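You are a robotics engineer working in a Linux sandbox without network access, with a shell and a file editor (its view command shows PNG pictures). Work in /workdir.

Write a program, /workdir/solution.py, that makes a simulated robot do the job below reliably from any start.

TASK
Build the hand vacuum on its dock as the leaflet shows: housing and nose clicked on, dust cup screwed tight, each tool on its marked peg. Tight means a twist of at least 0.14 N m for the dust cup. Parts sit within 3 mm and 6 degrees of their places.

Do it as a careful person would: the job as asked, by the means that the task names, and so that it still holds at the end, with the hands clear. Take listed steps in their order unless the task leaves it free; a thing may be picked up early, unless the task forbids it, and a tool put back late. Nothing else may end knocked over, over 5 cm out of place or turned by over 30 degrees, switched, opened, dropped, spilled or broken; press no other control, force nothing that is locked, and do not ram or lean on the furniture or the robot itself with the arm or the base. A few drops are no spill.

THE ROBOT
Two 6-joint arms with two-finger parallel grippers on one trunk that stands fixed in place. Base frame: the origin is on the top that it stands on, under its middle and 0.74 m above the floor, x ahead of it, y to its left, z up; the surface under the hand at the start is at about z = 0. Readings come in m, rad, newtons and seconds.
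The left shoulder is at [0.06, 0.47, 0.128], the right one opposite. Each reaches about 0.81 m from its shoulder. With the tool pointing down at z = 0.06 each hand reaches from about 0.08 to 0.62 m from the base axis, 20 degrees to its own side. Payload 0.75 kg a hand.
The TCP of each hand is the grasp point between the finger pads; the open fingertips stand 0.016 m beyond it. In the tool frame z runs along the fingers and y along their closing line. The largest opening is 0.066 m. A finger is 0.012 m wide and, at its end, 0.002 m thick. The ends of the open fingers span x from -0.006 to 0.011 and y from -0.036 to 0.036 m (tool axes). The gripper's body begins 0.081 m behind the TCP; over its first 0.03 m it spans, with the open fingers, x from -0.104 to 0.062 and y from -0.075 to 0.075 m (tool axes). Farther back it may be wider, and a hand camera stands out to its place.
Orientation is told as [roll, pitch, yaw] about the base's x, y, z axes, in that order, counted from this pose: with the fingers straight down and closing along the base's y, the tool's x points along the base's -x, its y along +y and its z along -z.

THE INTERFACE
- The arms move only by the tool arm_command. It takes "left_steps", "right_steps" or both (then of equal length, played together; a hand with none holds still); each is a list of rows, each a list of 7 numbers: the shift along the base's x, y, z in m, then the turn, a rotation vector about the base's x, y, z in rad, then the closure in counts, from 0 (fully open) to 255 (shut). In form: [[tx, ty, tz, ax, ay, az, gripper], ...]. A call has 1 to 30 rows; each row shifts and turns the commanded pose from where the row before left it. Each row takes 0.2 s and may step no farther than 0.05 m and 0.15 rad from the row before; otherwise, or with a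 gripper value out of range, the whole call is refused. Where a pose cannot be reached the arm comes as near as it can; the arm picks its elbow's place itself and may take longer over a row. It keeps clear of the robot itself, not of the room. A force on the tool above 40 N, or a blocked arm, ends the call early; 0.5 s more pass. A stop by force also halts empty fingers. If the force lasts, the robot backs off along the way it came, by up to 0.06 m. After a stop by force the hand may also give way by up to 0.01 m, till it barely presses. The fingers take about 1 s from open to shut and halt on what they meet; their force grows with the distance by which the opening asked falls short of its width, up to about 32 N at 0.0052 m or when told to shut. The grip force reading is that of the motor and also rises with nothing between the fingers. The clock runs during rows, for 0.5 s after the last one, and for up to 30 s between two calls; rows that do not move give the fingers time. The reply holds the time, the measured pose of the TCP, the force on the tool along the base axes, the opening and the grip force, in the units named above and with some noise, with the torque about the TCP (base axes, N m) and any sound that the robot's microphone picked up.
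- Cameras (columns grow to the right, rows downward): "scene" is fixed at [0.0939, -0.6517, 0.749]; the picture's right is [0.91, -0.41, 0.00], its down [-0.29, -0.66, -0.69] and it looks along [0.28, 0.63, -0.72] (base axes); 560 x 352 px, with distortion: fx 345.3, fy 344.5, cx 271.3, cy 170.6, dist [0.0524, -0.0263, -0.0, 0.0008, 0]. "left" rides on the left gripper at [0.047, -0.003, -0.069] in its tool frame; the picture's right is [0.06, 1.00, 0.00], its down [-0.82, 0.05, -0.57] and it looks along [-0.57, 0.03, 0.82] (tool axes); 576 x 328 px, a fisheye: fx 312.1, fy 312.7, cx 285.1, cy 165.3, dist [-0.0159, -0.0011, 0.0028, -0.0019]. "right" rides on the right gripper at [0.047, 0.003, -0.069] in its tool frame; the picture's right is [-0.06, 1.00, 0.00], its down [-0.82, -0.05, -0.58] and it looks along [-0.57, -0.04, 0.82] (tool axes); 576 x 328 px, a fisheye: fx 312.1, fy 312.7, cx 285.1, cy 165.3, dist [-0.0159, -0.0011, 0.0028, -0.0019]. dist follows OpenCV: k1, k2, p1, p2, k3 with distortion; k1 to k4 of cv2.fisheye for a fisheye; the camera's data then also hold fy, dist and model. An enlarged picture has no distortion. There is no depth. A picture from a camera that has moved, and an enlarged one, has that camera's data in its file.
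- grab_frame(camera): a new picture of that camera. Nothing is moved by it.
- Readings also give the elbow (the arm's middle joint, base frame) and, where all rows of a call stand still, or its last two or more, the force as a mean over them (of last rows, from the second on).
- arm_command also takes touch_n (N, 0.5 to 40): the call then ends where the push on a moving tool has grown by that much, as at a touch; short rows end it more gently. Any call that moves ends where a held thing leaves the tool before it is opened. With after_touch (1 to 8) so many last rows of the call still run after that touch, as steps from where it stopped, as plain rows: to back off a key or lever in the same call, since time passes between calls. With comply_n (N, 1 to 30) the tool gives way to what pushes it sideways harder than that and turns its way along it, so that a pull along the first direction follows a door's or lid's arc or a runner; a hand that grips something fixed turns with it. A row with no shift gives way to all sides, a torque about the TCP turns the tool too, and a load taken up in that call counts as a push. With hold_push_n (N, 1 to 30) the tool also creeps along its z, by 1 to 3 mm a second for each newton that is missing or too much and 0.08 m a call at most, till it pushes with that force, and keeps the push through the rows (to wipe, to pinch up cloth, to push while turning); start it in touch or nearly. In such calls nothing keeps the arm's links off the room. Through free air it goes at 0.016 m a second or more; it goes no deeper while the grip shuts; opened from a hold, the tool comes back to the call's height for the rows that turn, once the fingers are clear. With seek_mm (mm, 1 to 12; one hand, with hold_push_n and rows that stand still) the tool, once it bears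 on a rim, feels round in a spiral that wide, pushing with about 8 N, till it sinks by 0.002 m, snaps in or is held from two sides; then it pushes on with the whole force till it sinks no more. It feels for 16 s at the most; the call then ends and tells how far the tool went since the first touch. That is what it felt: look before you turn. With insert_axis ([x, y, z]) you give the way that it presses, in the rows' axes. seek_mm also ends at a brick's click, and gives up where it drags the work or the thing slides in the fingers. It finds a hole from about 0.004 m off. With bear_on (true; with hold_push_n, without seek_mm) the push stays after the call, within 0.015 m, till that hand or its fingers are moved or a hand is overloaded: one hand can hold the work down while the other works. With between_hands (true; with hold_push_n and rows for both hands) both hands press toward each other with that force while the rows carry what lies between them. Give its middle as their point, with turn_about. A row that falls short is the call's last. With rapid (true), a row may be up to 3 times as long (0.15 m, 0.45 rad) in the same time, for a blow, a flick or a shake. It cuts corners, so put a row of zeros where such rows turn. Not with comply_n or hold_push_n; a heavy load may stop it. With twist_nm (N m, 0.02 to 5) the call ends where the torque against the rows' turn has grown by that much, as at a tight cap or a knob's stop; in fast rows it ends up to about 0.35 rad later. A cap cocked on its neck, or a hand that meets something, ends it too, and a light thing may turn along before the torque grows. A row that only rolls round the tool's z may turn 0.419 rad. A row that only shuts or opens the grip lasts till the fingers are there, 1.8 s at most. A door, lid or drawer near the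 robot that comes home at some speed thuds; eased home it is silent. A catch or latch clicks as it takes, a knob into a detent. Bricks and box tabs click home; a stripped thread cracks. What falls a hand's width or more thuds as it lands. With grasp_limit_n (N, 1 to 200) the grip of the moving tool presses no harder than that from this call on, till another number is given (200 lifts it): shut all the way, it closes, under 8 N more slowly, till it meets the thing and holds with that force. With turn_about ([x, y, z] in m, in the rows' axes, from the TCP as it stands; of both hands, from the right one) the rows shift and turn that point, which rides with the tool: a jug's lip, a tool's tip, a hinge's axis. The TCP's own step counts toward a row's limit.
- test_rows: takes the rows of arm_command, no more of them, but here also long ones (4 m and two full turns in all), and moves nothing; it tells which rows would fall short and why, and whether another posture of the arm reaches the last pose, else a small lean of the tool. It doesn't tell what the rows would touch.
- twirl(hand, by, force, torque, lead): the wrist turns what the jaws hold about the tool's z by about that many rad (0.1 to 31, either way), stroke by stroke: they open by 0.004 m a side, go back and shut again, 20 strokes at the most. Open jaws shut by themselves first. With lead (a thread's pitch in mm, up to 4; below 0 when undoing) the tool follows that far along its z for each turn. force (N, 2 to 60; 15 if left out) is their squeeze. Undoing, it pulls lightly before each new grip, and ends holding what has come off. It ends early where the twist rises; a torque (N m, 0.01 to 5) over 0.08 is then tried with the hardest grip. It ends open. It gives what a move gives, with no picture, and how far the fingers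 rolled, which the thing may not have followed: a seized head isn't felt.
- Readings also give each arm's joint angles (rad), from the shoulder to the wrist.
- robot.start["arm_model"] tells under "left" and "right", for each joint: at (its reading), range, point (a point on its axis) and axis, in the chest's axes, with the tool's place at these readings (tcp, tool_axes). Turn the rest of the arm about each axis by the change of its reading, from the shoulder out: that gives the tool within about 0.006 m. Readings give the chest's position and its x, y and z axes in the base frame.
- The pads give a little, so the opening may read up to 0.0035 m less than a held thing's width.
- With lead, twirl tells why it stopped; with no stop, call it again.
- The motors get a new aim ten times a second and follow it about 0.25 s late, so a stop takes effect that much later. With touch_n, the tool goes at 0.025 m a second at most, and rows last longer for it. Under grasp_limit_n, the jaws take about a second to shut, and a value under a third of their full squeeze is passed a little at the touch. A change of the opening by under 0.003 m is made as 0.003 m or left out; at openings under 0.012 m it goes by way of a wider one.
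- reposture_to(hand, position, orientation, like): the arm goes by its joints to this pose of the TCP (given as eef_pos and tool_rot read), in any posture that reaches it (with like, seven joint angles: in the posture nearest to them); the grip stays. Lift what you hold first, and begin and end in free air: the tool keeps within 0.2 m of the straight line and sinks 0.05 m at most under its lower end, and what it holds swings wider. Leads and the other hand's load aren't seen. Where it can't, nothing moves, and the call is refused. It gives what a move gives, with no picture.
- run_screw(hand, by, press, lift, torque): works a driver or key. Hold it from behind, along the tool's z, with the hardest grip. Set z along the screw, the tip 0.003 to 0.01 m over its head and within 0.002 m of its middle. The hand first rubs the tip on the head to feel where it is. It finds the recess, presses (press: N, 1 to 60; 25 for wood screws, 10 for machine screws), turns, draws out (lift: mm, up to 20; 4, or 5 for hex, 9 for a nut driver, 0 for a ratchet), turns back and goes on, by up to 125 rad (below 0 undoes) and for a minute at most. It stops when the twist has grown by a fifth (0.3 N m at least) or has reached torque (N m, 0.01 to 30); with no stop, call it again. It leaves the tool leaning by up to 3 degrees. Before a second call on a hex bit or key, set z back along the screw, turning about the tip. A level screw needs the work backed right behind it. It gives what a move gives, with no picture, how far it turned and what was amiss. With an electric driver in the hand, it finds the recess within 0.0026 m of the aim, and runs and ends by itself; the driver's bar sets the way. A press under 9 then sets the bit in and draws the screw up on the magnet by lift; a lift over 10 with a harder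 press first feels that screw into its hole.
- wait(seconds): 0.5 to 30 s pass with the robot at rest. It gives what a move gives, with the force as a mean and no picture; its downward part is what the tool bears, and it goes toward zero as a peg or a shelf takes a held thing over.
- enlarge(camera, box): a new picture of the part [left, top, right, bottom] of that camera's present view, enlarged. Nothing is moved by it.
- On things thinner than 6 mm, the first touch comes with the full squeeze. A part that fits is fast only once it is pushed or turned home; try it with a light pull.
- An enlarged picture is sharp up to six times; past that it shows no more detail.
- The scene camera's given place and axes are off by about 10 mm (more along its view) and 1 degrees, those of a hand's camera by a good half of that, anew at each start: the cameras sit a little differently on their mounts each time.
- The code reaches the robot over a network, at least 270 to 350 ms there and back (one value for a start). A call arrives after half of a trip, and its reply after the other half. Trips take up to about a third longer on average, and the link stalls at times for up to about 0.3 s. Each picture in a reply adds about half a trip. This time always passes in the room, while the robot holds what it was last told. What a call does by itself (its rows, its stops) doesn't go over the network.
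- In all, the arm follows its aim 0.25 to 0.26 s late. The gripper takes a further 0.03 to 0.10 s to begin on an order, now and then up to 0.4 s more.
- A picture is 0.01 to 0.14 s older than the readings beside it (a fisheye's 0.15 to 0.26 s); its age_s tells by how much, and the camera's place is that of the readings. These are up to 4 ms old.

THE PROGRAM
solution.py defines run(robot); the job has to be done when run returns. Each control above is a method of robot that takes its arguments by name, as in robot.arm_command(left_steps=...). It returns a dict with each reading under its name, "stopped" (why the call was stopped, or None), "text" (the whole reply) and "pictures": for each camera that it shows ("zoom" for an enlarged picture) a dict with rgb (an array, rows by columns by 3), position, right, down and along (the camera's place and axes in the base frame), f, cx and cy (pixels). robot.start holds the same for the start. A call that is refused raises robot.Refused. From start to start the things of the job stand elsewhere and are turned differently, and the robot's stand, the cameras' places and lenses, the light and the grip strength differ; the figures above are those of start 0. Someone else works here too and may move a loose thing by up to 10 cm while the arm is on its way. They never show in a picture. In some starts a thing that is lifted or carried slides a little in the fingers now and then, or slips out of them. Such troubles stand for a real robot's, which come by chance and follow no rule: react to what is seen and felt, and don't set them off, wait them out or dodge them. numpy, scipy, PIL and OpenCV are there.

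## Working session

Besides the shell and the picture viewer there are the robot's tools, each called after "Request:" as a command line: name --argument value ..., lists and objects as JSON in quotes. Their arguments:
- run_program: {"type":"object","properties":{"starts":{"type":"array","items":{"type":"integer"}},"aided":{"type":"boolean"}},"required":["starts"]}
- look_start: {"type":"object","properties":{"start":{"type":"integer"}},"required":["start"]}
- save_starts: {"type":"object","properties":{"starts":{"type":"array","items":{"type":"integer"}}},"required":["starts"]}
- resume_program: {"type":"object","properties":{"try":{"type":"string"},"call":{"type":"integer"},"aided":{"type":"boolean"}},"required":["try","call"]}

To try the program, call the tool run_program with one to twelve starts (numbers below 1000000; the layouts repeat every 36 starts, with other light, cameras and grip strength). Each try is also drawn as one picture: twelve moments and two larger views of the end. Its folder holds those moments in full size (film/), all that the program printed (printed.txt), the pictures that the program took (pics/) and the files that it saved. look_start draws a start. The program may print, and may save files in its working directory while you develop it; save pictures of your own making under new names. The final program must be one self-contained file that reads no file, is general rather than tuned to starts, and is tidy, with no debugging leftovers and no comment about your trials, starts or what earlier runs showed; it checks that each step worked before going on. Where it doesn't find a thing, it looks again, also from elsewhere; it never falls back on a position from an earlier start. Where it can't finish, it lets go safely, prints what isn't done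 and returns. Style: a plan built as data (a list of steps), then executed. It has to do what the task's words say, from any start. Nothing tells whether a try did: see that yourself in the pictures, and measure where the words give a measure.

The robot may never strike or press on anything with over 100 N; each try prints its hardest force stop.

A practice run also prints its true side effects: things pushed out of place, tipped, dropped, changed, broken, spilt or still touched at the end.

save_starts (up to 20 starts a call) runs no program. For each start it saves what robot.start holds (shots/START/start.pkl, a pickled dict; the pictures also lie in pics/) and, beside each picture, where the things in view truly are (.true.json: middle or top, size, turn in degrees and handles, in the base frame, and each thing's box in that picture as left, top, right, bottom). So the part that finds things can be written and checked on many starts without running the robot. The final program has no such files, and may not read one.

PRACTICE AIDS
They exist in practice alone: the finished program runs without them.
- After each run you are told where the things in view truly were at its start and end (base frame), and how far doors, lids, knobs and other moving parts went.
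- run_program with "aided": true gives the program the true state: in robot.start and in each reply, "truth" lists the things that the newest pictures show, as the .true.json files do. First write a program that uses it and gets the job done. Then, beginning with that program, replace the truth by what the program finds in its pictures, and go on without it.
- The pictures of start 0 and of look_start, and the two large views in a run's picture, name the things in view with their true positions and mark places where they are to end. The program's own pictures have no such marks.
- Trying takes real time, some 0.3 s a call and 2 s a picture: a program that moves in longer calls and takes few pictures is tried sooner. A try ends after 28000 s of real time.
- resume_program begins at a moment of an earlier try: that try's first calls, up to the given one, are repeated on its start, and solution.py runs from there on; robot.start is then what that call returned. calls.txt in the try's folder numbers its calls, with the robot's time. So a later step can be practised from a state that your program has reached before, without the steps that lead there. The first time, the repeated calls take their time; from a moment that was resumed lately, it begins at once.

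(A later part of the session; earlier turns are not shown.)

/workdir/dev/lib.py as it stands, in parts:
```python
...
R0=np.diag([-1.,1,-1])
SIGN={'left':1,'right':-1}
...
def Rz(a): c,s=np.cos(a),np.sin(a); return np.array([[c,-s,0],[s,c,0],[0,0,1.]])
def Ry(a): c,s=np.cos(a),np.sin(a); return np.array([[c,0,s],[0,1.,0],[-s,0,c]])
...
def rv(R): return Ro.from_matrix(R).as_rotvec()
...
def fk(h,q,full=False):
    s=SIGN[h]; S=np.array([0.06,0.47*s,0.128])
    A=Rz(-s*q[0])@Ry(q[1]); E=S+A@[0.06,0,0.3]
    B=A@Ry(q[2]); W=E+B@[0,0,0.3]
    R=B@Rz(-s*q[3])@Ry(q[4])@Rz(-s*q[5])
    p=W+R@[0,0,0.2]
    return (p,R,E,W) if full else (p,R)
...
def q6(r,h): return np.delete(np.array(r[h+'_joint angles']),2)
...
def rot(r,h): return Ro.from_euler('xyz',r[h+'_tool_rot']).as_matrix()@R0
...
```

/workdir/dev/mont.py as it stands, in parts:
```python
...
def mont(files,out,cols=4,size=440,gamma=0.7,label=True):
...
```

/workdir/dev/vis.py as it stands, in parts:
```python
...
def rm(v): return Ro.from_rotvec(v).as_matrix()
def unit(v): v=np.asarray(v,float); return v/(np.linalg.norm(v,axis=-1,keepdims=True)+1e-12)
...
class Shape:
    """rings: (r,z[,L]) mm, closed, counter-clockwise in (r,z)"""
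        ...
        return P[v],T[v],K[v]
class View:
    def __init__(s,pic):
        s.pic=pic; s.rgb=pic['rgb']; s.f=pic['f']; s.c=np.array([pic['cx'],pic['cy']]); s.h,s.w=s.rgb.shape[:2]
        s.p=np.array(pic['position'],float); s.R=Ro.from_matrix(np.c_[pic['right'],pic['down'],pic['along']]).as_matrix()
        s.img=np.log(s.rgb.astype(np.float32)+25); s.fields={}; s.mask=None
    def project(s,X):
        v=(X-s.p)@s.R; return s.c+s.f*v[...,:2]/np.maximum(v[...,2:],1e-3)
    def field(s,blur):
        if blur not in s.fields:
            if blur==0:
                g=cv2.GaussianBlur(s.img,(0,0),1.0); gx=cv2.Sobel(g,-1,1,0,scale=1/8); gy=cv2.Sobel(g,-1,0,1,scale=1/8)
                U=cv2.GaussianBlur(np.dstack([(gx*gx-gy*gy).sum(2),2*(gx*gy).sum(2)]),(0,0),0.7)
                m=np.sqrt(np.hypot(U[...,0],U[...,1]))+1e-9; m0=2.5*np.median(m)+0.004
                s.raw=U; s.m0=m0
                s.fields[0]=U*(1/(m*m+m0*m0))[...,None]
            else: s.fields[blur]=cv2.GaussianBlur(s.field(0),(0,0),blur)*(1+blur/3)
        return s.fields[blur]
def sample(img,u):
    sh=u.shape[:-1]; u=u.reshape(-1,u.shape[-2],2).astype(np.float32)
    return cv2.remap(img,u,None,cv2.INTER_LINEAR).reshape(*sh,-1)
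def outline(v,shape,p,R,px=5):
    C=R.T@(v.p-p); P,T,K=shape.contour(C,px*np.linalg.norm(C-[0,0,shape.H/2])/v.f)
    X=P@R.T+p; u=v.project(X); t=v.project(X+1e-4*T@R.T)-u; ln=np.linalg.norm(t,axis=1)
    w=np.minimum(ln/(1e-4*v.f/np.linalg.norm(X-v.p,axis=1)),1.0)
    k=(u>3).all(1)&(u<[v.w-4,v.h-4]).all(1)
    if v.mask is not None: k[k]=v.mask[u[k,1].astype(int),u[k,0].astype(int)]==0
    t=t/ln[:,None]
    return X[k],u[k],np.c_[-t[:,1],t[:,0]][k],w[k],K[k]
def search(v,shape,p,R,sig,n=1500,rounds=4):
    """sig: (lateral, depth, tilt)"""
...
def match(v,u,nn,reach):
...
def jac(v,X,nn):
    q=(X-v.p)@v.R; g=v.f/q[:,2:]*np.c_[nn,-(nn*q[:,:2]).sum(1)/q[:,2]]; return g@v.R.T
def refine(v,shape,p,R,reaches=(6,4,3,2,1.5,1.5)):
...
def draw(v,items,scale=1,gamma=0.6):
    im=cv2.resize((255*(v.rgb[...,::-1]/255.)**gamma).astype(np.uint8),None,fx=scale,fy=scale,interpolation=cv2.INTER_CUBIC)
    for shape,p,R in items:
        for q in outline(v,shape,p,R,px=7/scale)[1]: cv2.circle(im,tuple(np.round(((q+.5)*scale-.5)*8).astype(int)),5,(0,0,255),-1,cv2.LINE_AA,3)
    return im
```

```bash
cd /workdir; python3 - <<'E'
s=open('dev/vis.py').read()
s=s.replace("class View:",'''class Slab:
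    def __init__(s,size,rho): s.half=np.array(size)/2e3-rho*1e-3; s.rho=rho*1e-3; s.H=size[2]*1e-3
    def blocks(s,X,C): return np.zeros(len(X),bool)
    def contour(s,C,step):
        c=np.array([0,0,s.H/2]); C=C-c; P=[];T=[]
        for ax in range(3):
            i,j=(ax+1)%3,(ax+2)%3; t=np.eye(3)[ax]; f=np.arange(-s.half[ax]+step/2,s.half[ax],step)
            for a in(1,-1):
                for b in(1,-1):
                    e=np.zeros(3); e[i]=a*s.half[i]; e[j]=b*s.half[j]; d=C-e; d[ax]=0; k=s.rho/np.linalg.norm(d); d=unit(d)
                    for g in(1,-1):
                        n=k*d+g*np.sqrt(1-k*k)*np.cross(t,d)
                        if n[i]*a>=0 and n[j]*b>=0 and n[2]>-0.5: P.append(c+e+s.rho*n+f[:,None]*t); T.append(np.tile(t,(len(f),1)))
        P=np.vstack(P); return P,np.vstack(T),np.zeros((len(P),3))
class Body:
    def __init__(s,items,H): s.items=[(a,np.array(o)*1e-3) for a,o in items]; s.H=H
    def contour(s,C,step):
        out=[]
        for a,o in s.items:
            P,T,K=a.contour(C-o,step); P=P+o; k=np.ones(len(P),bool)
            for b,o2 in s.items:
                if b is not a or o2 is not o: k&=~b.blocks(P-o2,C-o2)
            out.append((P[k],T[k],K[k]))
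        return [np.vstack(x) for x in zip(*out)]
class View:''')
open('dev/vis.py','w').write(s)
E
cat > dev/dockfit.py <<'E'
import sys,glob,pickle; sys.path.insert(0,'/workdir/dev')
from vis import *; import lib; from mont import mont
D0=dict(top=14,rho=4,sx=-65,ro=33,ri=25.5,co=1.5,ci=2.5,fl=16,p0=2.5,p1=47.5,p2=92.5,py=8,pr=9.5,ph=32,pc=2,g1=15,g2=13,g3=7,g4=5)
def dock(d):
    g=lambda *k:[d[x] for x in k]
    top,ro,ri,co,ci,fl=g('top','ro','ri','co','ci','fl')
    so=Shape([(0,top),(ro,top),(ro,34-co),(ro-co,34),(ri+ci,34),(ri,34-ci),(ri,fl)]+[(d[k],fl) for k in('g1','g2','g3','g4')]+[(0,fl)])
    pg=Shape([(0,top),(d['pr'],top),(d['pr'],d['ph']-d['pc']),(d['pr']-d['pc'],d['ph']),(0,d['ph'])])
    return Body([(Slab((240,100,top),d['rho']),(0,0,0)),(so,(d['sx'],0,0))]+[(pg,(d[k],d['py'],0)) for k in('p0','p1','p2')],0.034)
if __name__=='__main__':
    fs=sorted(glob.glob('/workdir/runs/006_start13/v_dock*.pkl')); V=[View(pickle.load(open(f,'rb'))) for f in fs]; d=dict(D0); B=dock(d); poses=[]
    for v in V:
        best=(0,0,-1)
        for k in range(4):
            p,R=search(v,B,np.array([.315,-.03,.012]),lib.Rz(-np.pi/2),(0.009,0.004,0.03),n=2500,rounds=5); r=refine(v,B,p,R,(8,6,4,3,2))
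            if r[2]>best[2]: best=r
        poses.append(best)
    print([round(float(p[2]),2) for p in poses])
    def score(d,blur):
        B=dock(d); t=0
        for v,(p,R,_) in zip(V,poses):
            X,u,nn,w,K=outline(v,B,p,R,px=6); U=sample(cv2.GaussianBlur(v.field(0),(0,0),1) if 0 else v.field(blur),u[None])[0]
            e=np.maximum((U*np.c_[nn[:,0]**2-nn[:,1]**2,2*nn[:,0]*nn[:,1]]).sum(1),0); t+=(w*e**2).sum()/w.sum()
        return t
    for it,(blur,steps) in enumerate([(2,[-2,-1,-.5,.5,1,2]),(1,[-1,-.5,-.25,.25,.5,1]),(1,[-.4,-.15,.15,.4])]):
        s0=score(d,blur)
        for k in d:
            x=d[k]
            for st in steps:
                e=dict(d); e[k]=x+st
                if e[k]==0 or (k!='sx' and e[k]<0.2): continue
                s=score(e,blur)
                if s>s0: s0=s; d=e
        B=dock(d); poses=[refine(v,B,p,R,(4,3,2,1.5)) for v,(p,R,_) in zip(V,poses)]
        print({k:round(x,2) for k,x in d.items()},[round(float(p[2]),2) for p in poses],flush=True)
    mont([draw(v,[(B,p,R)],1.5) for v,(p,R,_) in zip(V,poses)][:6],'/workdir/tmp/a.png',3,580,1)
E
time python3 dev/dockfit.py
```

```text
[0.29, 0.3, 0.31, 0.58, 0.42, 0.33, 0.34, 0.26, 0.43]
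{'top': 14, 'rho': 4, 'sx': -65, 'ro': 32.5, 'ri': 25.5, 'co': 3.5, 'ci': 2.5, 'fl': 14, 'p0': 2.5, 'p1': 47.5, 'p2': 92.5, 'py': 8, 'pr': 9.5, 'ph': 32.5, 'pc': 2, 'g1': 14, 'g2': 14, 'g3': 6, 'g4': 6} [0.29, 0.32, 0.36, 0.6, 0.47, 0.35, 0.46, 0.27, 0.47]
{'top': 14, 'rho': 4, 'sx': -65, 'ro': 32.75, 'ri': 25.25, 'co': 4.0, 'ci': 2.5, 'fl': 15, 'p0': 2.25, 'p1': 47.5, 'p2': 92.5, 'py': 8, 'pr': 9.5, 'ph': 32.5, 'pc': 2, 'g1': 14, 'g2': 14, 'g3': 6, 'g4': 6} [0.42, 0.39, 0.36, 0.61, 0.49, 0.41, 0.44, 0.3, 0.51]
{'top': 14.15, 'rho': 4.15, 'sx': -65, 'ro': 32.9, 'ri': 25.4, 'co': 3.85, 'ci': 2.65, 'fl': 14.85, 'p0': 2.25, 'p1': 47.35, 'p2': 92.5, 'py': 8, 'pr': 9.5, 'ph': 32.5, 'pc': 2, 'g1': 14, 'g2': 14, 'g3': 6, 'g4': 6} [0.42, 0.43, 0.37, 0.61, 0.49, 0.42, 0.47, 0.31, 0.51]
real	0m31.222s
user	0m30.354s
sys	0m0.561s
```

View /workdir/tmp/a.png

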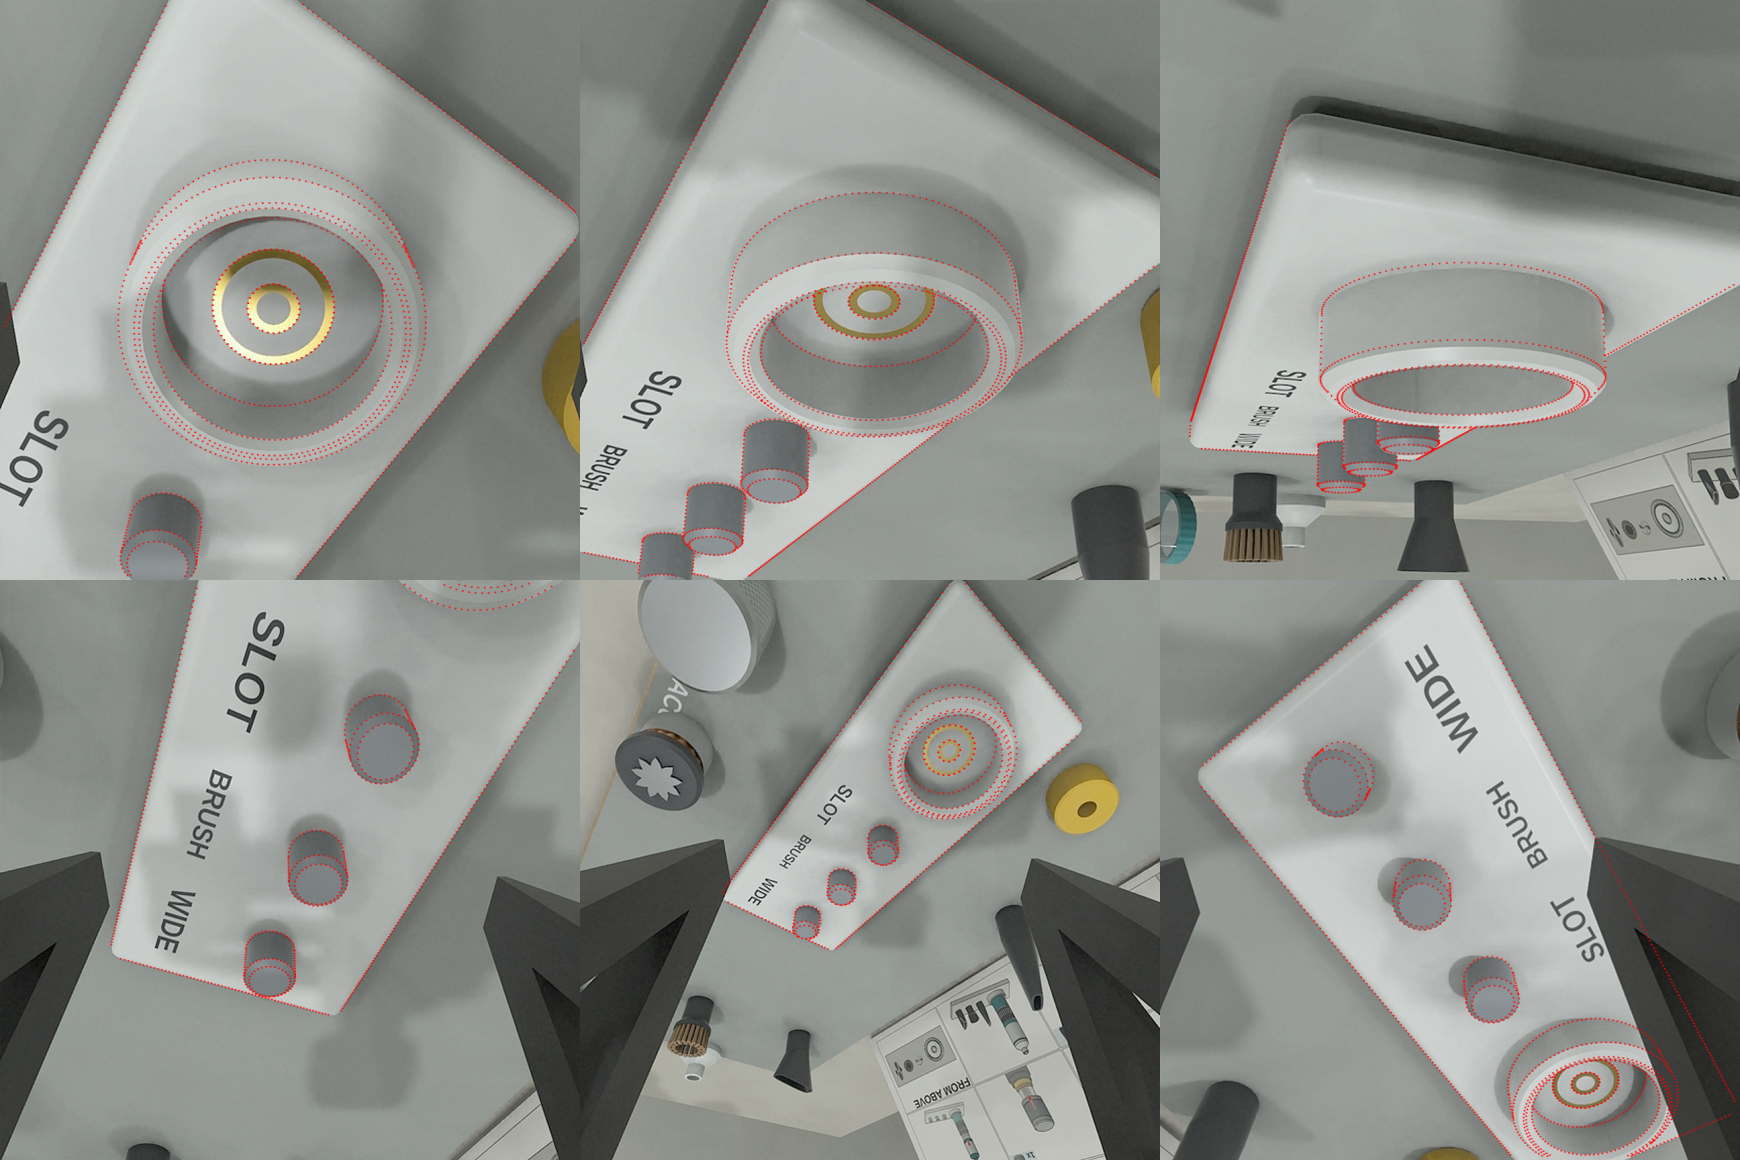

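```bash
cd /workdir; python3 - <<'E'
import cv2,numpy as np
o=[]
for f,(x,y,w) in (('dock0',(100,140,350)),('dock1',(110,150,350)),('dock2',(135,180,340))):
    im=cv2.imread(f'runs/006_start13/v_{f}.png')[y:y+w,x:x+w].astype(float); lo,hi=np.percentile(im,[2,99]); o.append(cv2.resize(np.clip((im-lo)/(hi-lo)*255,0,255).astype(np.uint8),(520,520),interpolation=cv2.INTER_CUBIC))
cv2.imwrite('tmp/a.png',np.hstack(o))
E
```

```text
(no output)
```

View /workdir/tmp/a.png

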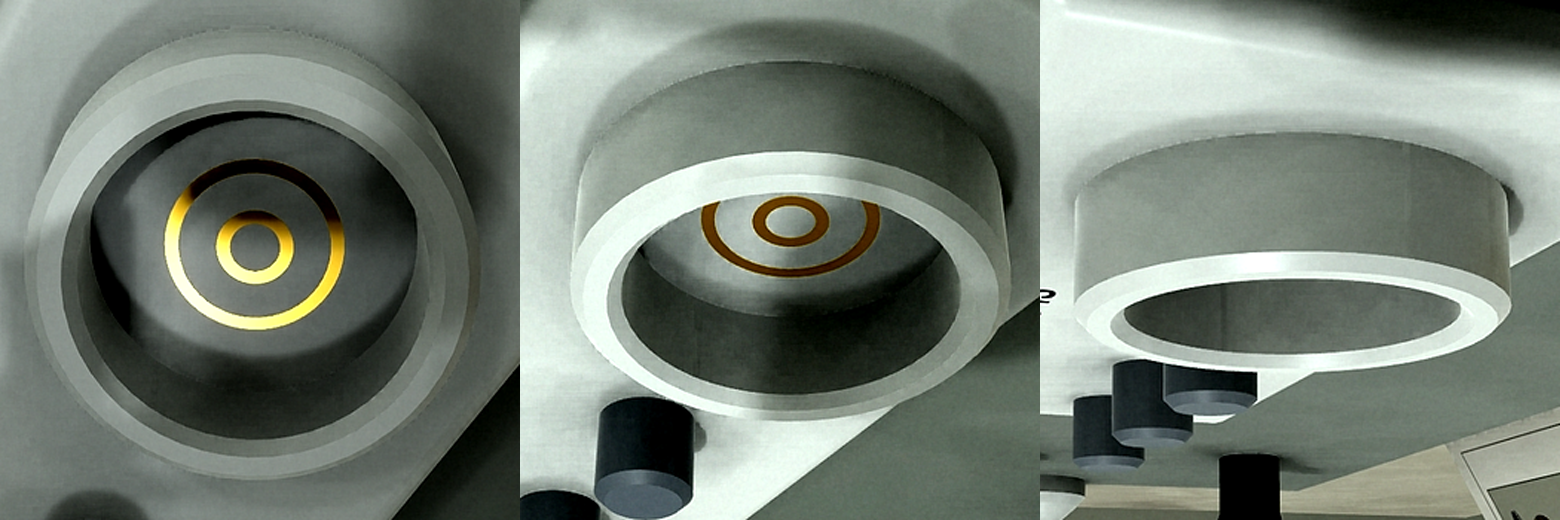

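```bash
cd /workdir; cat > dev/dockfit.py <<'E'
import sys,glob,pickle; sys.path.insert(0,'/workdir/dev')
from vis import *; import lib; from mont import mont
from scipy.spatial import cKDTree
D0=dict(top=14,rho=4,sx=-65,ro=33,ri=25.5,co=2,coz=2,ci=2.5,ciz=2.5,st=34,fl=14.5,p0=2.5,p1=47.5,p2=92.5,py=8,pr=9.5,ph=32.5,pc=2,g1=14,g2=12,g3=6,g4=4)
def dock(d):
    top,ro,ri,co,ci,fl,st=[d[x] for x in('top','ro','ri','co','ci','fl','st')]
    so=Shape([(0,top-2),(ro,top),(ro,st-d['coz']),(ro-co,st),(ri+ci,st),(ri,st-d['ciz']),(ri,fl)]+[(d[k],fl) for k in('g1','g2','g3','g4')]+[(0,fl)])
    pg=Shape([(0,top),(d['pr'],top),(d['pr'],d['ph']-d['pc']),(d['pr']-d['pc'],d['ph']),(0,d['ph'])])
    return Body([(Slab((240,100,top),d['rho']),(0,0,0)),(so,(d['sx'],0,0))]+[(pg,(d[k],d['py'],0)) for k in('p0','p1','p2')],0.034)
if __name__=='__main__':
    fs=sorted(glob.glob('/workdir/runs/006_start13/v_dock*.pkl')); V=[View(pickle.load(open(f,'rb'))) for f in fs]; d=dict(D0); B=dock(d); poses=[]
    for v in V:
        best=(0,0,-1)
        for k in range(4):
            p,R=search(v,B,np.array([.315,-.03,.012]),lib.Rz(-np.pi/2),(0.009,0.004,0.03),n=2500,rounds=5); r=refine(v,B,p,R,(8,6,4,3,2))
            if r[2]>best[2]: best=r
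        poses.append(list(best[:2]))
    keys=list(d); m=len(keys)
    for reach in(6,5,4,3,2,2,1.5):
        B=dock(d); Bs=[dock({**d,k:d[k]+0.02}) for k in keys]; N=m+6*len(V); A=np.zeros((N,N)); b=np.zeros(N)
        for j,(v,(p,R)) in enumerate(zip(V,poses)):
            X,u,nn,w,K=outline(v,B,p,R); r,e=match(v,u,nn,reach); g=jac(v,X,nn); c=p+R[:,2]*B.H/2
            J=np.zeros((len(X),N)); J[:,m+6*j:m+6*j+6]=np.c_[g,np.cross(X-c,g)]
            for i,Bk in enumerate(Bs):
                Y=outline(v,Bk,p,R)[0]; ds,ii=cKDTree(Y).query(X); J[:,i]=((Y[ii]-X)*g).sum(1)/0.02*(ds<1e-4)
            W=0.2*w*e**2/(1+(r/(0.4*reach))**2); A+=J.T@(W[:,None]*J); b+=J.T@(W*r)
        A[:m,:m]+=np.eye(m)*4; b[:m]+=4*np.array([D0[k]-d[k] for k in keys]); x=np.linalg.solve(A,b)
        for i,k in enumerate(keys): d[k]+=x[i]
        for j,q in enumerate(poses):
            dd=x[m+6*j:m+6*j+6]; c=q[0]+q[1][:,2]*B.H/2; q[1]=rm(dd[3:])@q[1]; q[0]=c+dd[:3]-q[1][:,2]*B.H/2
    B=dock(d); print({k:float(round(x,2)) for k,x in d.items()},[round(float(refine(v,B,p,R,(1.5,))[2]),2) for v,(p,R) in zip(V,poses)])
E
time python3 dev/dockfit.py
```

```text
{'top': 14.42, 'rho': 4.85, 'sx': -64.99, 'ro': 33.05, 'ri': 25.58, 'co': 2.01, 'coz': 2.09, 'ci': 2.01, 'ciz': 2.1, 'st': 32.63, 'fl': 14.59, 'p0': 2.12, 'p1': 47.17, 'p2': 92.19, 'py': 7.96, 'pr': 9.45, 'ph': 32.55, 'pc': 1.98, 'g1': 14.03, 'g2': 11.97, 'g3': 6.01, 'g4': 3.95} [0.56, 0.59, 0.56, 0.63, 0.55, 0.49, 0.54, 0.37, 0.54]
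real	0m18.008s
user	0m17.589s
sys	0m0.380s
```

```bash
cd /workdir; python3 - <<'E'
import sys; sys.path.insert(0,'/workdir/dev')
from lib import *
L=pickle.load(open('/workdir/runs/007_start37/log.pkl','rb'))
prev=None;k=0;out=[]
for name,a,r in L:
    if name=='arm_command' and 'left_steps' in a:
        d=np.array(a['left_steps'])[:,:6].sum(0)
        if prev is not None and abs(d).max()>0:
            dp=(np.array(r['left_eef_pos'])-prev['left_eef_pos'])*1e3
            print('cmd',(d[:3]*1e3).round(1),d[5].round(2),'got',dp.round(1),'dq',((q6(r,'left')-q6(prev,'left'))*1e3).round(0),'F',r['left_contact_force'],'t',round(r['t']-prev['t'],1)) if (k<8 or k>=16) else None
            k+=1
    if 't' in r: prev=r
E
```

```text
cmd [10.  0.  0.] 0.0 got [4.7 2.6 2.3] dq [-11.   0.  -7.   0.   7. -19.] F [-2.2, 3.0, -0.3] t 2.0
cmd [-10.   0.   0.] 0.0 got [-3.9 -1.3 -2.7] dq [ 9. -2. 10.  0. -6.  9.] F [1.4, -1.8, 0.4] t 2.2
cmd [ 0. 10.  0.] 0.0 got [-3.9  7.8  0.9] dq [  0. -34.  48.   0. -15.   0.] F [1.1, -4.2, 1.1] t 2.0
cmd [  0. -10.   0.] 0.0 got [ 1.7 -3.8  4.3] dq [  0.  12. -30.   0.  10.   2.] F [-1.1, 2.9, -1.6] t 2.1
cmd [ 0.  0. 10.] 0.0 got [ 0.  -0.4 10.6] dq [  0.   5. -44.   0.  39.  -2.] F [-1.1, 3.4, -2.4] t 2.2
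cmd [  0.   0. -10.] 0.0 got [ 1.2 -2.4 -6.1] dq [  2.   0.  21.   0. -32.   0.] F [0.5, -1.4, 1.8] t 2.1
cmd [0. 0. 0.] 0.1 got [ 0.5  0.2 -1. ] dq [  3.   0.   4. -14.  -3.  99.] F [0.2, -0.2, 0.9] t 2.1
cmd [0. 0. 0.] -0.1 got [-3.  -2.  -1.2] dq [  2.   0.   3.  16.  -6. -92.] F [0.6, -1.4, 1.0] t 2.1
cmd [1. 0. 0.] 0.0 got [-0.2  0.1  0.4] dq [ 0.  0. -1.  0.  2.  0.] F [-0.2, 1.2, -1.1] t 1.9
cmd [1. 0. 0.] 0.0 got [-0.2 -0.1  1.9] dq [ 0. -2. -6.  0.  2.  0.] F [-0.7, 2.4, -0.7] t 1.3
cmd [1. 0. 0.] 0.0 got [ 0.3 -0.3  1.5] dq [ 0.  2. -5.  0.  2.  0.] F [-2.0, 1.6, -2.6] t 1.2
cmd [1. 0. 0.] 0.0 got [0.1 0.  0.2] dq [0. 0. 0. 0. 0. 0.] F [-1.6, 0.7, -2.5] t 1.3
cmd [1. 0. 0.] 0.0 got [ 0.  -0.2  1.1] dq [ 0.  0. -3.  0.  0.  0.] F [-2.0, 2.7, -2.5] t 1.4
cmd [1. 0. 0.] 0.0 got [ 0.3 -0.5  1.3] dq [ 0.  2. -7.  0.  3.  0.] F [-2.1, 3.4, -2.8] t 1.3
cmd [-1.  0.  0.] 0.0 got [0.1 0.  0.1] dq [0. 0. 0. 0. 0. 0.] F [-0.3, 0.9, -0.8] t 1.2
cmd [-1.  0.  0.] 0.0 got [0.1 0.  0. ] dq [0. 0. 0. 0. 0. 0.] F [-0.7, 0.2, -0.9] t 1.3
cmd [-1.  0.  0.] 0.0 got [0. 0. 0.] dq [0. 0. 0. 0. 0. 0.] F [-0.4, 0.5, 0.5] t 1.3
cmd [-1.  0.  0.] 0.0 got [ 0.1 -0.1  0. ] dq [ 0.  0.  0.  0. -2.  0.] F [1.7, -1.7, 0.7] t 1.4
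cmd [-1.  0.  0.] 0.0 got [ 0.  -0.2 -0.2] dq [ 0.  0.  0.  0. -1.  0.] F [2.1, -1.7, 2.0] t 1.3
cmd [-1.  0.  0.] 0.0 got [-0.1  0.  -0.1] dq [ 0. -2.  1.  0.  0.  2.] F [0.4, -2.4, 1.3] t 1.3
cmd [0. 1. 0.] 0.0 got [-0.3  0.2 -2.5] dq [ 0.  0.  9.  0. -4.  0.] F [2.3, -1.6, 2.7] t 1.4
cmd [0. 1. 0.] 0.0 got [-0.4  0.5 -2.8] dq [ 0. -2. 11.  0. -3.  0.] F [2.3, -2.8, 1.5] t 1.3
cmd [0. 1. 0.] 0.0 got [-0.5  0.8  0.7] dq [ 0. -3.  3.  0.  0.  0.] F [3.3, -3.1, 1.2] t 1.4
cmd [0. 1. 0.] 0.0 got [-0.6  0.6  0.2] dq [ 0. -4.  4.  0. -2.  0.] F [2.5, -3.9, 1.8] t 1.3
cmd [0. 1. 0.] 0.0 got [-0.1  0.2 -0.2] dq [0. 0. 1. 0. 0. 0.] F [2.3, -3.4, 2.1] t 1.2
cmd [0. 1. 0.] 0.0 got [-0.8  1.5  0.3] dq [ 0. -7.  9.  0. -2.  0.] F [2.2, -3.1, 2.1] t 1.3
cmd [ 0. -1.  0.] 0.0 got [0.  0.1 0. ] dq [0. 0. 2. 0. 0. 0.] F [1.3, -1.8, 1.4] t 1.3
cmd [ 0. -1.  0.] 0.0 got [0.  0.1 0.1] dq [ 0. -1.  0.  0.  0.  0.] F [0.5, -0.8, -0.6] t 1.3
cmd [ 0. -1.  0.] 0.0 got [-0.2  0.2  0.3] dq [ 0.  0. -2.  0.  2.  0.] F [-1.3, 1.5, -1.7] t 1.4
cmd [ 0. -1.  0.] 0.0 got [ 0.2 -0.1  0.7] dq [0. 0. 0. 0. 0. 0.] F [-0.2, 1.2, -1.3] t 1.3
cmd [ 0. -1.  0.] 0.0 got [-0.1 -0.2  1.8] dq [ 2.  0. -7.  0.  2.  0.] F [-1.6, 2.5, -1.4] t 1.3
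cmd [ 0. -1.  0.] 0.0 got [ 0.5 -0.5  2.2] dq [  0.   3. -12.   0.   5.   0.] F [-1.1, 2.6, -1.6] t 1.3
cmd [0. 0. 1.] 0.0 got [ 0.  -0.2  0.2] dq [ 0.  0. -2.  0.  0.  0.] F [-1.6, 1.7, -2.9] t 1.3
cmd [0. 0. 1.] 0.0 got [-0.1 -0.3  1.4] dq [ 0.  2. -7.  0.  5.  2.] F [-2.1, 2.7, -2.4] t 1.3
cmd [0. 0. 1.] 0.0 got [-0.2  0.   0.3] dq [ 0.  2. -2.  0.  2.  0.] F [-1.6, 2.9, -3.2] t 1.4
cmd [0. 0. 1.] 0.0 got [-0.3  0.3  1. ] dq [ 0.  0. -7.  0.  5.  0.] F [-2.5, 2.6, -2.8] t 1.2
cmd [0. 0. 1.] 0.0 got [0.1 0.1 1.3] dq [ 0.  1. -5.  0.  5.  0.] F [-2.3, 2.4, -2.7] t 1.4
cmd [0. 0. 1.] 0.0 got [ 0.  -0.6  1.4] dq [  0.   6. -12.   0.   7.   0.] F [-1.6, 3.2, -2.0] t 1.3
cmd [ 0.  0. -1.] 0.0 got [ 0.  -0.1  0.1] dq [0. 0. 0. 0. 0. 0.] F [0.2, 0.7, -0.5] t 1.3
cmd [ 0.  0. -1.] 0.0 got [ 0.5 -0.8 -0.2] dq [ 1.  0.  0.  0. -3.  0.] F [0.2, 1.2, -0.4] t 1.3
cmd [ 0.  0. -1.] 0.0 got [ 0.4 -1.1 -1. ] dq [ 0.  0.  3.  0. -7.  0.] F [1.5, -0.9, 2.1] t 1.2
cmd [ 0.  0. -1.] 0.0 got [ 0.2  0.2 -1.4] dq [ 0.  0.  6.  0. -4.  0.] F [0.9, -1.5, 1.6] t 1.4
cmd [ 0.  0. -1.] 0.0 got [ 0.1 -0.1 -0.3] dq [ 0.  0.  1.  0. -1.  0.] F [1.2, -0.8, 2.4] t 1.3
cmd [ 0.  0. -1.] 0.0 got [-0.1 -0.5 -3.5] dq [ 0.  0. 13.  0. -9.  0.] F [1.9, -1.3, 2.0] t 1.3
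```

```bash
cd /workdir
cat > dev/prof1.py <<'E'
from vis import *
P=dict(
battery=[(0,0),(23,0),(25,2),(25,58),(21.5,58),(21.5,68.8),(20.5,70),(19.7,70),(18.5,68.8),(18.5,58),(18.5,45.5),(0,45.5)],
fan=[(0,0),(16.5,0),(18,1.5),(18,22),(18,30.2),(20.5,30.2),(20.5,36),(18.5,38),(0,38)],
motor=[(23.2,0),(25,0),(25,48),(22,48),(22,59),(19.3,59),(19.3,48),(5,48),(5,80),(3.3,82),(0,82),(0,44),(22,44),(22,1.2)],
foam=[(6.5,0),(17.4,0),(18.6,1.1),(18.6,20.9),(17.4,22),(5.5,22),(5.5,1.1)],
pleated=[(7,0),(16.5,0),(16.5,4),(15.9,4),(13.9,32),(14.5,32),(14.5,35),(13.5,36),(0,36),(0,20),(5.5,20),(5.5,1.5)],
mesh=[(20.6,0),(21.4,0),(21.4,50),(19.4,52),(0,52),(0,50),(19.4,50),(19.4,1.2)],
dust=[(22.4,0),(25,0),(25,11.8),(25,72),(25,75),(12,75),(12,85.8),(10.8,87),(9,87),(9,72),(22.4,72)],
nose=[(12.8,0),(24,0),(24,8),(20,12.5),(9.5,22),(9.5,35.2),(8.7,36),(7,36),(7,12.5),(12.1,12.5),(12.1,0.9)],
slot=[(11,0),(13,0),(13,24),(4.1,85,7.1),(2.4,85,7.1),(10,24),(10,1)],
dusting=[(11,0),(13,0),(13,24),(17,30),(17,34),(16.2,34),(17,52),(10,52),(10,24),(10,1)],
wide=[(11,0),(13,0),(13,24),(6.2,58,22),(4.6,58,22),(10,24),(10,1)],
)
so=Shape([(0,14),(33,15.9),(33,32),(31,34),(27.6,34),(25.6,32),(25.6,16),(14,16),(12,16),(6,16),(4,16),(0,16)])
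pg=Shape([(0,15.9),(9.5,15.9),(9.5,32),(7.5,34),(0,34)])
DOCK=Body([(Slab((240,100,14.4),4.85),(0,0,1.5)),(so,(-65,0,0))]+[(pg,(x,8,0)) for x in(2.15,47.15,92.15)],0.034)
E
cat > dev/calib_fit.py <<'E'
import sys,glob,pickle; sys.path.insert(0,'/workdir/dev')
from prof1 import *; import lib
for st in sys.argv[1:]:
    out={}
    for f in sorted(glob.glob(f'/workdir/runs/007_start{st}/v_[lr]*.pkl')):
        pic=pickle.load(open(f,'rb')); v=View(pic); best=(0,0,-1); p0=np.array([.315,-.03,.012]); R0=lib.Rz(-np.pi/2)
        for k in range(6):
            p,R=search(v,DOCK,p0,R0,(0.012,0.006,0.04),n=2500,rounds=6); r=refine(v,DOCK,p,R,(5,4,3,2,1.5,1.5))
            if r[2]>best[2]: best=r
            if best[2]>0.5 or (k>1 and best[2]>0.4): break
        p,R,s=best; Q=R0@R.T
        out[f.split('v_')[-1][:-4]]=dict(s=s,p=Q@(v.p-p)+p0,R=Q@v.R,p_read=v.p,R_read=v.R,read=pic['read'],cam=pic['cam'])
    pickle.dump(out,open(f'/workdir/tmp/cal{st}.pkl','wb')); print(st,np.sort([round(o['s'],2) for o in out.values()])[::4])
E
time (python3 dev/calib_fit.py 37 48 & python3 dev/calib_fit.py 55 56; wait); python3 - <<'E'
import sys; sys.path.insert(0,'/workdir/dev')
from lib import *
C=pickle.load(open('/workdir/tmp/cal37.pkl','rb'))
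for k,o in C.items():
    if o['s']<0.3 or o['cam']!='left': continue
    h=o['cam']; Rt=rot(o['read'],h); pt=np.array(o['read'][h+'_eef_pos']); Q=o['R']@o['R_read'].T
    print(k,round(o['s'],2),'q',q6(o['read'],h).round(2),'dTCP',((Q@(pt-o['p_read'])+o['p']-pt)*1e3).round(1),'rot(tool)',np.degrees(Rt.T@rv(Q)).round(2))
E
```

```text
55 [0.5  0.51 0.52 0.52 0.53 0.53 0.53 0.54 0.54 0.55 0.55 0.55 0.55 0.55 0.55 0.56 0.56 0.57 0.58]
56 [0.49 0.51 0.51 0.52 0.52 0.53 0.53 0.54 0.54 0.54 0.54 0.54 0.55 0.55 0.56 0.56 0.57 0.57 0.58]
37 [0.43 0.47 0.48 0.49 0.5  0.5  0.51 0.52 0.54 0.55 0.55 0.56 0.56 0.56 0.56 0.57 0.57 0.58 0.59]
48 [0.51 0.53 0.53 0.53 0.54 0.54 0.55 0.55 0.55 0.56 0.56 0.56 0.56 0.57 0.57 0.57 0.57 0.58 0.58]
left00 0.57 q [ 1.04  0.44  1.08  0.05  1.52 -0.36] dTCP [-0.2  0.5 -7.1] rot(tool) [-1.6  -0.65  0.51]
left01 0.56 q [ 1.31 -0.25  1.78 -0.1   1.07  1.65] dTCP [-2.  -7.3 -3.4] rot(tool) [ 0.34 -1.04  0.8 ]
left02 0.56 q [ 1.71 -0.03  1.86 -0.69  1.16  1.46] dTCP [-0.3 -6.2 -2.9] rot(tool) [ 0.42 -1.18  0.35]
left03 0.53 q [1.11 0.41 1.13 0.04 1.44 0.98] dTCP [-3.2 -3.  -6.4] rot(tool) [-0.45 -1.36  0.58]
left04 0.56 q [ 1.11  0.31  1.15 -0.02  1.53  0.11] dTCP [-0.4  0.1 -6.8] rot(tool) [-1.18 -1.14  0.48]
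left04_0 0.56 q [ 1.1   0.31  1.14 -0.02  1.54  0.09] dTCP [-0.3  0.3 -6.9] rot(tool) [-1.21 -1.15  0.45]
left04_1 0.56 q [ 1.11  0.31  1.16 -0.02  1.53  0.1 ] dTCP [-0.4  0.1 -6.8] rot(tool) [-1.18 -1.11  0.45]
left04_2 0.57 q [ 1.11  0.28  1.2  -0.02  1.52  0.1 ] dTCP [-0.5  0.2 -6.8] rot(tool) [-1.15 -1.11  0.48]
left04_3 0.57 q [ 1.11  0.29  1.17 -0.02  1.53  0.1 ] dTCP [-0.2  0.1 -6.7] rot(tool) [-1.14 -1.1   0.47]
left04_4 0.57 q [ 1.11  0.3   1.13 -0.02  1.57  0.1 ] dTCP [-0.3  0.1 -6.7] rot(tool) [-1.16 -1.12  0.43]
left04_5 0.57 q [ 1.11  0.3   1.15 -0.02  1.53  0.1 ] dTCP [-0.1 -0.  -6.6] rot(tool) [-1.15 -1.11  0.46]
left04_6 0.57 q [ 1.12  0.3   1.15 -0.03  1.53  0.2 ] dTCP [-0.4  0.  -6.4] rot(tool) [-1.08 -1.18  0.45]
left04_7 0.57 q [ 1.12  0.3   1.16 -0.02  1.52  0.11] dTCP [-0.3  0.3 -6.7] rot(tool) [-1.15 -1.12  0.46]
left05 0.58 q [0.92 0.34 1.04 0.32 1.62 0.93] dTCP [-5.6 -3.3 -7. ] rot(tool) [-0.67 -1.59  0.45]
left06 0.59 q [ 0.74  0.12  1.4   0.33  1.42 -0.97] dTCP [ 0.5 -0.7 -8.6] rot(tool) [-1.37  0.26  0.71]
left07 0.59 q [0.92 0.38 0.88 0.31 1.76 0.97] dTCP [-5.8 -3.5 -6.7] rot(tool) [-0.64 -1.64  0.31]
left08 0.54 q [ 1.71 -0.04  1.89 -0.7   1.14  1.45] dTCP [-0.2 -5.8 -3. ] rot(tool) [ 0.41 -1.21  0.41]
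left09 0.55 q [ 1.71 -0.13  1.9  -0.7   1.28  0.54] dTCP [ 3.  -3.6 -1.7] rot(tool) [-0.64 -1.51  0.26]
left10 0.55 q [ 0.96 -0.29  2.06  0.19  0.83 -0.34] dTCP [ 0.7 -3.  -5.9] rot(tool) [-1.08 -0.65  1.15]
left10_0 0.56 q [ 0.93 -0.29  2.06  0.21  0.83 -0.38] dTCP [ 1.  -2.7 -6.2] rot(tool) [-1.09 -0.63  1.18]
left10_1 0.56 q [ 0.95 -0.29  2.06  0.19  0.83 -0.34] dTCP [ 0.9 -3.  -5.8] rot(tool) [-1.04 -0.66  1.12]
left10_2 0.56 q [ 0.94 -0.32  2.08  0.2   0.83 -0.36] dTCP [ 0.8 -3.2 -5.8] rot(tool) [-1.08 -0.63  1.13]
left10_3 0.55 q [ 0.95 -0.3   2.08  0.19  0.83 -0.34] dTCP [ 0.8 -2.8 -5.7] rot(tool) [-1.05 -0.64  1.14]
left10_4 0.56 q [ 0.95 -0.3   2.05  0.18  0.86 -0.34] dTCP [ 1.1 -2.9 -6. ] rot(tool) [-1.09 -0.65  1.13]
left10_5 0.55 q [ 0.95 -0.3   2.06  0.18  0.83 -0.34] dTCP [ 1.  -3.3 -5.8] rot(tool) [-1.05 -0.66  1.12]
left10_6 0.55 q [ 1.   -0.3   2.07  0.09  0.81 -0.15] dTCP [ 0.6 -3.4 -5.4] rot(tool) [-1.   -0.81  1.12]
left10_7 0.56 q [ 0.96 -0.3   2.07  0.19  0.82 -0.34] dTCP [ 0.6 -3.3 -5.8] rot(tool) [-1.06 -0.65  1.13]
left11 0.52 q [ 1.48  0.25  1.53 -0.53  1.13  2.13] dTCP [-1.  -7.4 -3.8] rot(tool) [ 0.76 -0.54  0.62]
left12 0.56 q [ 1.53  0.1   1.67 -0.53  1.16  1.24] dTCP [-0.2 -4.3 -4.1] rot(tool) [ 0.17 -1.4   0.53]
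left13 0.58 q [ 0.98  0.26  1.29  0.08  1.37 -0.89] dTCP [ 2.  -0.8 -7. ] rot(tool) [-1.43 -0.05  0.68]
left14 0.6 q [ 0.99  0.27  0.99  0.06  1.76 -0.35] dTCP [-0.3  1.  -6.9] rot(tool) [-1.64 -0.57  0.23]
left15 0.58 q [ 0.69  0.19  1.62  0.54  1.09 -1.77] dTCP [ 1.  -3.8 -8.6] rot(tool) [-0.65  0.59  1.12]
left16 0.59 q [ 1.01  0.4   0.88  0.05  1.78 -0.39] dTCP [-0.2  1.2 -7.1] rot(tool) [-1.61 -0.59  0.21]
left17 0.58 q [ 0.56  0.04  1.89  0.74  1.08 -1.14] dTCP [-2.7 -3.1 -9.7] rot(tool) [-1.14  0.35  1.18]
left18 0.56 q [ 0.92 -0.38  2.19  0.27  0.73 -0.44] dTCP [ 0.7 -3.6 -5.7] rot(tool) [-1.04 -0.6   1.24]
left19 0.61 q [ 0.97  0.29  0.94 -0.    1.66 -1.49] dTCP [ 4.9 -1.5 -5.9] rot(tool) [-0.98  0.46  0.32]
left20 0.55 q [ 1.41  0.22  1.5  -0.4   1.21  1.09] dTCP [-0.3 -3.6 -5. ] rot(tool) [-0.03 -1.49  0.58]
left21 0.55 q [ 1.4   0.01  1.56 -0.39  1.34 -0.04] dTCP [ 3.6 -1.5 -3. ] rot(tool) [-1.13 -1.04  0.44]/workdir/dev/vis.py:58: RuntimeWarning: invalid value encountered in sqrt
  n=k*d+g*np.sqrt(1-k*k)*np.cross(t,d)

real	0m55.654s
user	1m43.415s
sys	0m3.843s
```

```bash
cd /workdir; cat > dev/calib_model.py <<'E'
import sys; sys.path.insert(0,'/workdir/dev')
from lib import *
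from scipy.optimize import least_squares
def grav(h,q):
    # lever sums (unit weights at elbow, wrist, hand) about joints 2,3,4,5
    s=SIGN[h]; p,R,E,W=fk(h,q,True); S=np.array([0.06,0.47*s,0.128]); Hd=W+R@[0,0,0.08]; g=np.array([0,0,-1.])
    ay=Rz(-s*q[0])[:,1]; B=Rz(-s*q[0])@Ry(q[1]+q[2]); a4=-s*B[:,2]; a5=(B@Rz(-s*q[3]))[:,1]; a6=-s*R[:,2]
    t=lambda X,O,a: np.cross(X-O,g)@a
    return np.array([t(E,S,ay),t(W,E,ay),t(Hd,W,ay),t(Hd,W,a4),t(Hd,W,a5),t(W+0.05*R[:,0],W,a6)])
def qread(o):
    h=o['cam']; r=o['read']; return q6(r,h)
def model(h,q,x,mode):
    g=grav(h,q); dq=x[:6].copy()
    if mode>=1:
        dq[1]+=x[12]*g[0]+x[13]*(g[1]+g[2]); dq[2]+=x[14]*(g[1]+g[2]); dq[3]+=x[15]*g[3]; dq[4]+=x[16]*g[4]; dq[5]+=x[17]*g[5]
    if mode>=2: dq+=x[18:24]*(q-[1,0,1.5,0,1.3,0])
    return fk(h,q+dq)
for st in(37,48,55,56):
    C=pickle.load(open(f'/workdir/tmp/cal{st}.pkl','rb'))
    for h in SIGN:
        O=[o for k,o in C.items() if o['cam']==h and '_' not in k]
        for o in O:
            q=qread(o); p,R=fk(h,q); o['q']=q; o['m']=R.T@(o['p_read']-p); o['M']=R.T@o['R_read']
        for mode in(0,1,2):
            def res(x):
                out=[]
                for o in O:
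                    p,R=model(h,o['q'],x,mode); pc=p+R@(o['m']+x[6:9]); Rc=R@rm(x[9:12])@o['M']
                    P=np.array([.315,-.03,.03]); out+=[(Rc@o['R'].T@(P-o['p'])+pc-P)*1e3,np.degrees(rv(Rc@o['R'].T))*3]
                return np.concatenate(out+[x[:12]*10,x[12:18]*1,x[18:]*5])
            s=least_squares(res,np.zeros(24)); r=s.fun[:-24].reshape(-1,6); x=s.x
            print(st,h,mode,'rms mm %.2f deg %.3f'%(np.sqrt((r[:,:3]**2).mean()),np.sqrt((r[:,3:]**2).mean())/3),'off',np.degrees(x[:6]).round(1),'mnt',(x[6:9]*1e3).round(1),np.degrees(x[9:12]).round(1),x[12:18].round(3) if mode else '',x[18:].round(3) if mode>1 else '')
E
python3 dev/calib_model.py
```

```text
37 left 0 rms mm 0.29 deg 0.130 off [ 0.6  0.1 -0.3 -1.2 -0.4 -0.1] mnt [ 3.9 -0.5  7.8] [-0.4 -0.3 -0.3]  
37 left 1 rms mm 0.22 deg 0.097 off [ 0.6 -0.6  0.1 -1.2 -0.3  0. ] mnt [ 3.9 -0.4  8.8] [-0.4 -0.3 -0.2] [ 0.013  0.024 -0.025  0.068  0.076  0.01 ] 
37 left 2 rms mm 0.22 deg 0.094 off [ 0.6 -0.5 -0.4 -1.2 -0.2  0.1] mnt [ 3.9 -0.3  9.1] [-0.4 -0.3 -0.1] [ 0.055  0.016  0.    -0.106  0.065 -0.031] [-0.    -0.013 -0.001 -0.013 -0.001 -0.001]
37 right 0 rms mm 0.49 deg 0.102 off [ 0.8  0.3 -0.5 -2.8  1.2 -1.1] mnt [-5.7 11.   2.9] [0.1 0.6 0.6]  
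37 right 1 rms mm 0.27 deg 0.096 off [ 0.8  1.3 -1.7 -2.8  1.3 -0.7] mnt [-5.2 10.3  2.7] [0.1 0.5 0.2] [-0.019 -0.04   0.06  -0.039 -0.019  0.024] 
37 right 2 rms mm 0.21 deg 0.081 off [ 0.9  0.3 -0.9 -2.9  1.  -0.5] mnt [-4.6  9.8  0.9] [0.1 0.5 0.1] [-0.012  0.025  0.014  0.056  0.066 -0.059] [-0.01   0.001  0.002  0.005  0.006 -0.001]
48 left 0 rms mm 0.56 deg 0.144 off [-0.1  0.2 -0.4 -1.   1.6 -1.2] mnt [  4.    0.7 -10.9] [ 0.1  0.1 -0.5]  
48 left 1 rms mm 0.31 deg 0.134 off [-0.1  2.  -2.2 -0.9  1.8 -0.9] mnt [  4.8   0.9 -11.4] [ 0.   0.  -0.2] [-0.022 -0.08   0.085 -0.033  0.015 -0.037] 
48 left 2 rms mm 0.25 deg 0.125 off [-0.1  1.2 -1.5 -0.9  1.6 -0.7] mnt [  5.5   1.1 -12.3] [ 0. -0.  0.] [ 0.072 -0.042  0.039 -0.022  0.124 -0.148] [-0.007 -0.024  0.003 -0.002  0.005 -0.003]
48 right 0 rms mm 0.46 deg 0.232 off [ 0.7  0.6 -0.4 -2.8  0.5  1.3] mnt [3.7 2.4 2.9] [-0.1 -0.4 -1. ]  
48 right 1 rms mm 0.40 deg 0.216 off [ 0.7  1.1 -0.2 -2.8  0.4  1. ] mnt [3.9 2.8 2.2] [-0.1 -0.4 -0.6] [-0.016 -0.017 -0.014 -0.064 -0.028 -0.066] 
48 right 2 rms mm 0.36 deg 0.206 off [ 0.8  0.4  0.6 -2.9  0.6  0.5] mnt [4.  3.1 2.5] [-0.1 -0.4 -0.1] [ 0.027  0.017 -0.062 -0.256 -0.027 -0.072] [ 0.001 -0.01   0.002 -0.013 -0.003  0.   ]
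55 left 0 rms mm 0.54 deg 0.194 off [ 1.3  0.5 -0.  -2.1 -1.9  1.1] mnt [ 0.7 -2.2  5.5] [-0.1 -0.2 -0.2]  
55 left 1 rms mm 0.48 deg 0.191 off [ 1.3  0.8 -1.2 -2.1 -1.9  1.2] mnt [ 0.4 -2.1  5.9] [-0.1 -0.2 -0.2] [ 0.013 -0.03   0.072  0.016 -0.088 -0.044] 
55 left 2 rms mm 0.46 deg 0.171 off [ 1.4  0.3  0.5 -2.2 -1.8  0.9] mnt [ 0.6 -2.1  5.8] [-0.  -0.2 -0.5] [ 0.024 -0.002 -0.027 -0.497 -0.079 -0.173] [-0.003  0.001  0.006 -0.041  0.    -0.001]
55 right 0 rms mm 0.56 deg 0.165 off [ 0.1  0.4 -0.2 -1.1  0.6  1.5] mnt [-5.5  1.2  9. ] [-0.2  0.1  0.2]  
55 right 1 rms mm 0.37 deg 0.150 off [ 0.1  1.6 -1.6 -1.1  0.7  1.9] mnt [-4.8  0.9  8.3] [-0.2 -0.  -0.2] [-0.02  -0.049  0.062 -0.071 -0.076  0.001] 
55 right 2 rms mm 0.30 deg 0.150 off [ 0.1  1.  -0.9 -1.1  0.7  1.7] mnt [-4.6  0.9  8.3] [-0.2 -0.  -0.1] [ 0.043 -0.025  0.017 -0.164 -0.051 -0.032] [-0.002 -0.014  0.004 -0.007  0.002 -0.   ]
56 left 0 rms mm 0.31 deg 0.093 off [ 0.5  0.  -0.  -0.7 -0.7  0.9] mnt [ 8.  -3.  -5.3] [-0.5 -0.1 -1.7]  
56 left 1 rms mm 0.21 deg 0.080 off [ 0.5 -0.7  0.6 -0.7 -0.7  1.2] mnt [ 7.8 -2.6 -4.6] [-0.5 -0.1 -1.4] [ 0.014  0.029 -0.027  0.041  0.053 -0.022] 
56 left 2 rms mm 0.21 deg 0.079 off [ 0.5 -0.7  0.6 -0.8 -0.7  1.3] mnt [ 7.7 -2.6 -4.4] [-0.5 -0.1 -1.4] [ 0.005  0.028 -0.031  0.011  0.046 -0.005] [ 0.001  0.004  0.001 -0.001  0.     0.001]
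56 right 0 rms mm 0.72 deg 0.169 off [-0.3 -0.  -0.1  1.8 -0.4 -0.2] mnt [ 1.6 -4.2  6.6] [-1.  -0.5 -2.8]  
56 right 1 rms mm 0.52 deg 0.161 off [-0.2 -1.5  0.2  1.8 -0.5 -0.8] mnt [ 1.1 -3.4  7.3] [-1.  -0.4 -2.2] [ 0.032  0.061 -0.002  0.039  0.057  0.024] 
56 right 2 rms mm 0.50 deg 0.146 off [-0.2 -1.1  0.4  1.8 -0.8 -0.8] mnt [ 1.4 -3.4  5.5] [-1.  -0.4 -2.3] [-0.022  0.057 -0.003  0.088  0.029  0.069] [-0.004  0.01  -0.006  0.005 -0.004  0.002]
```

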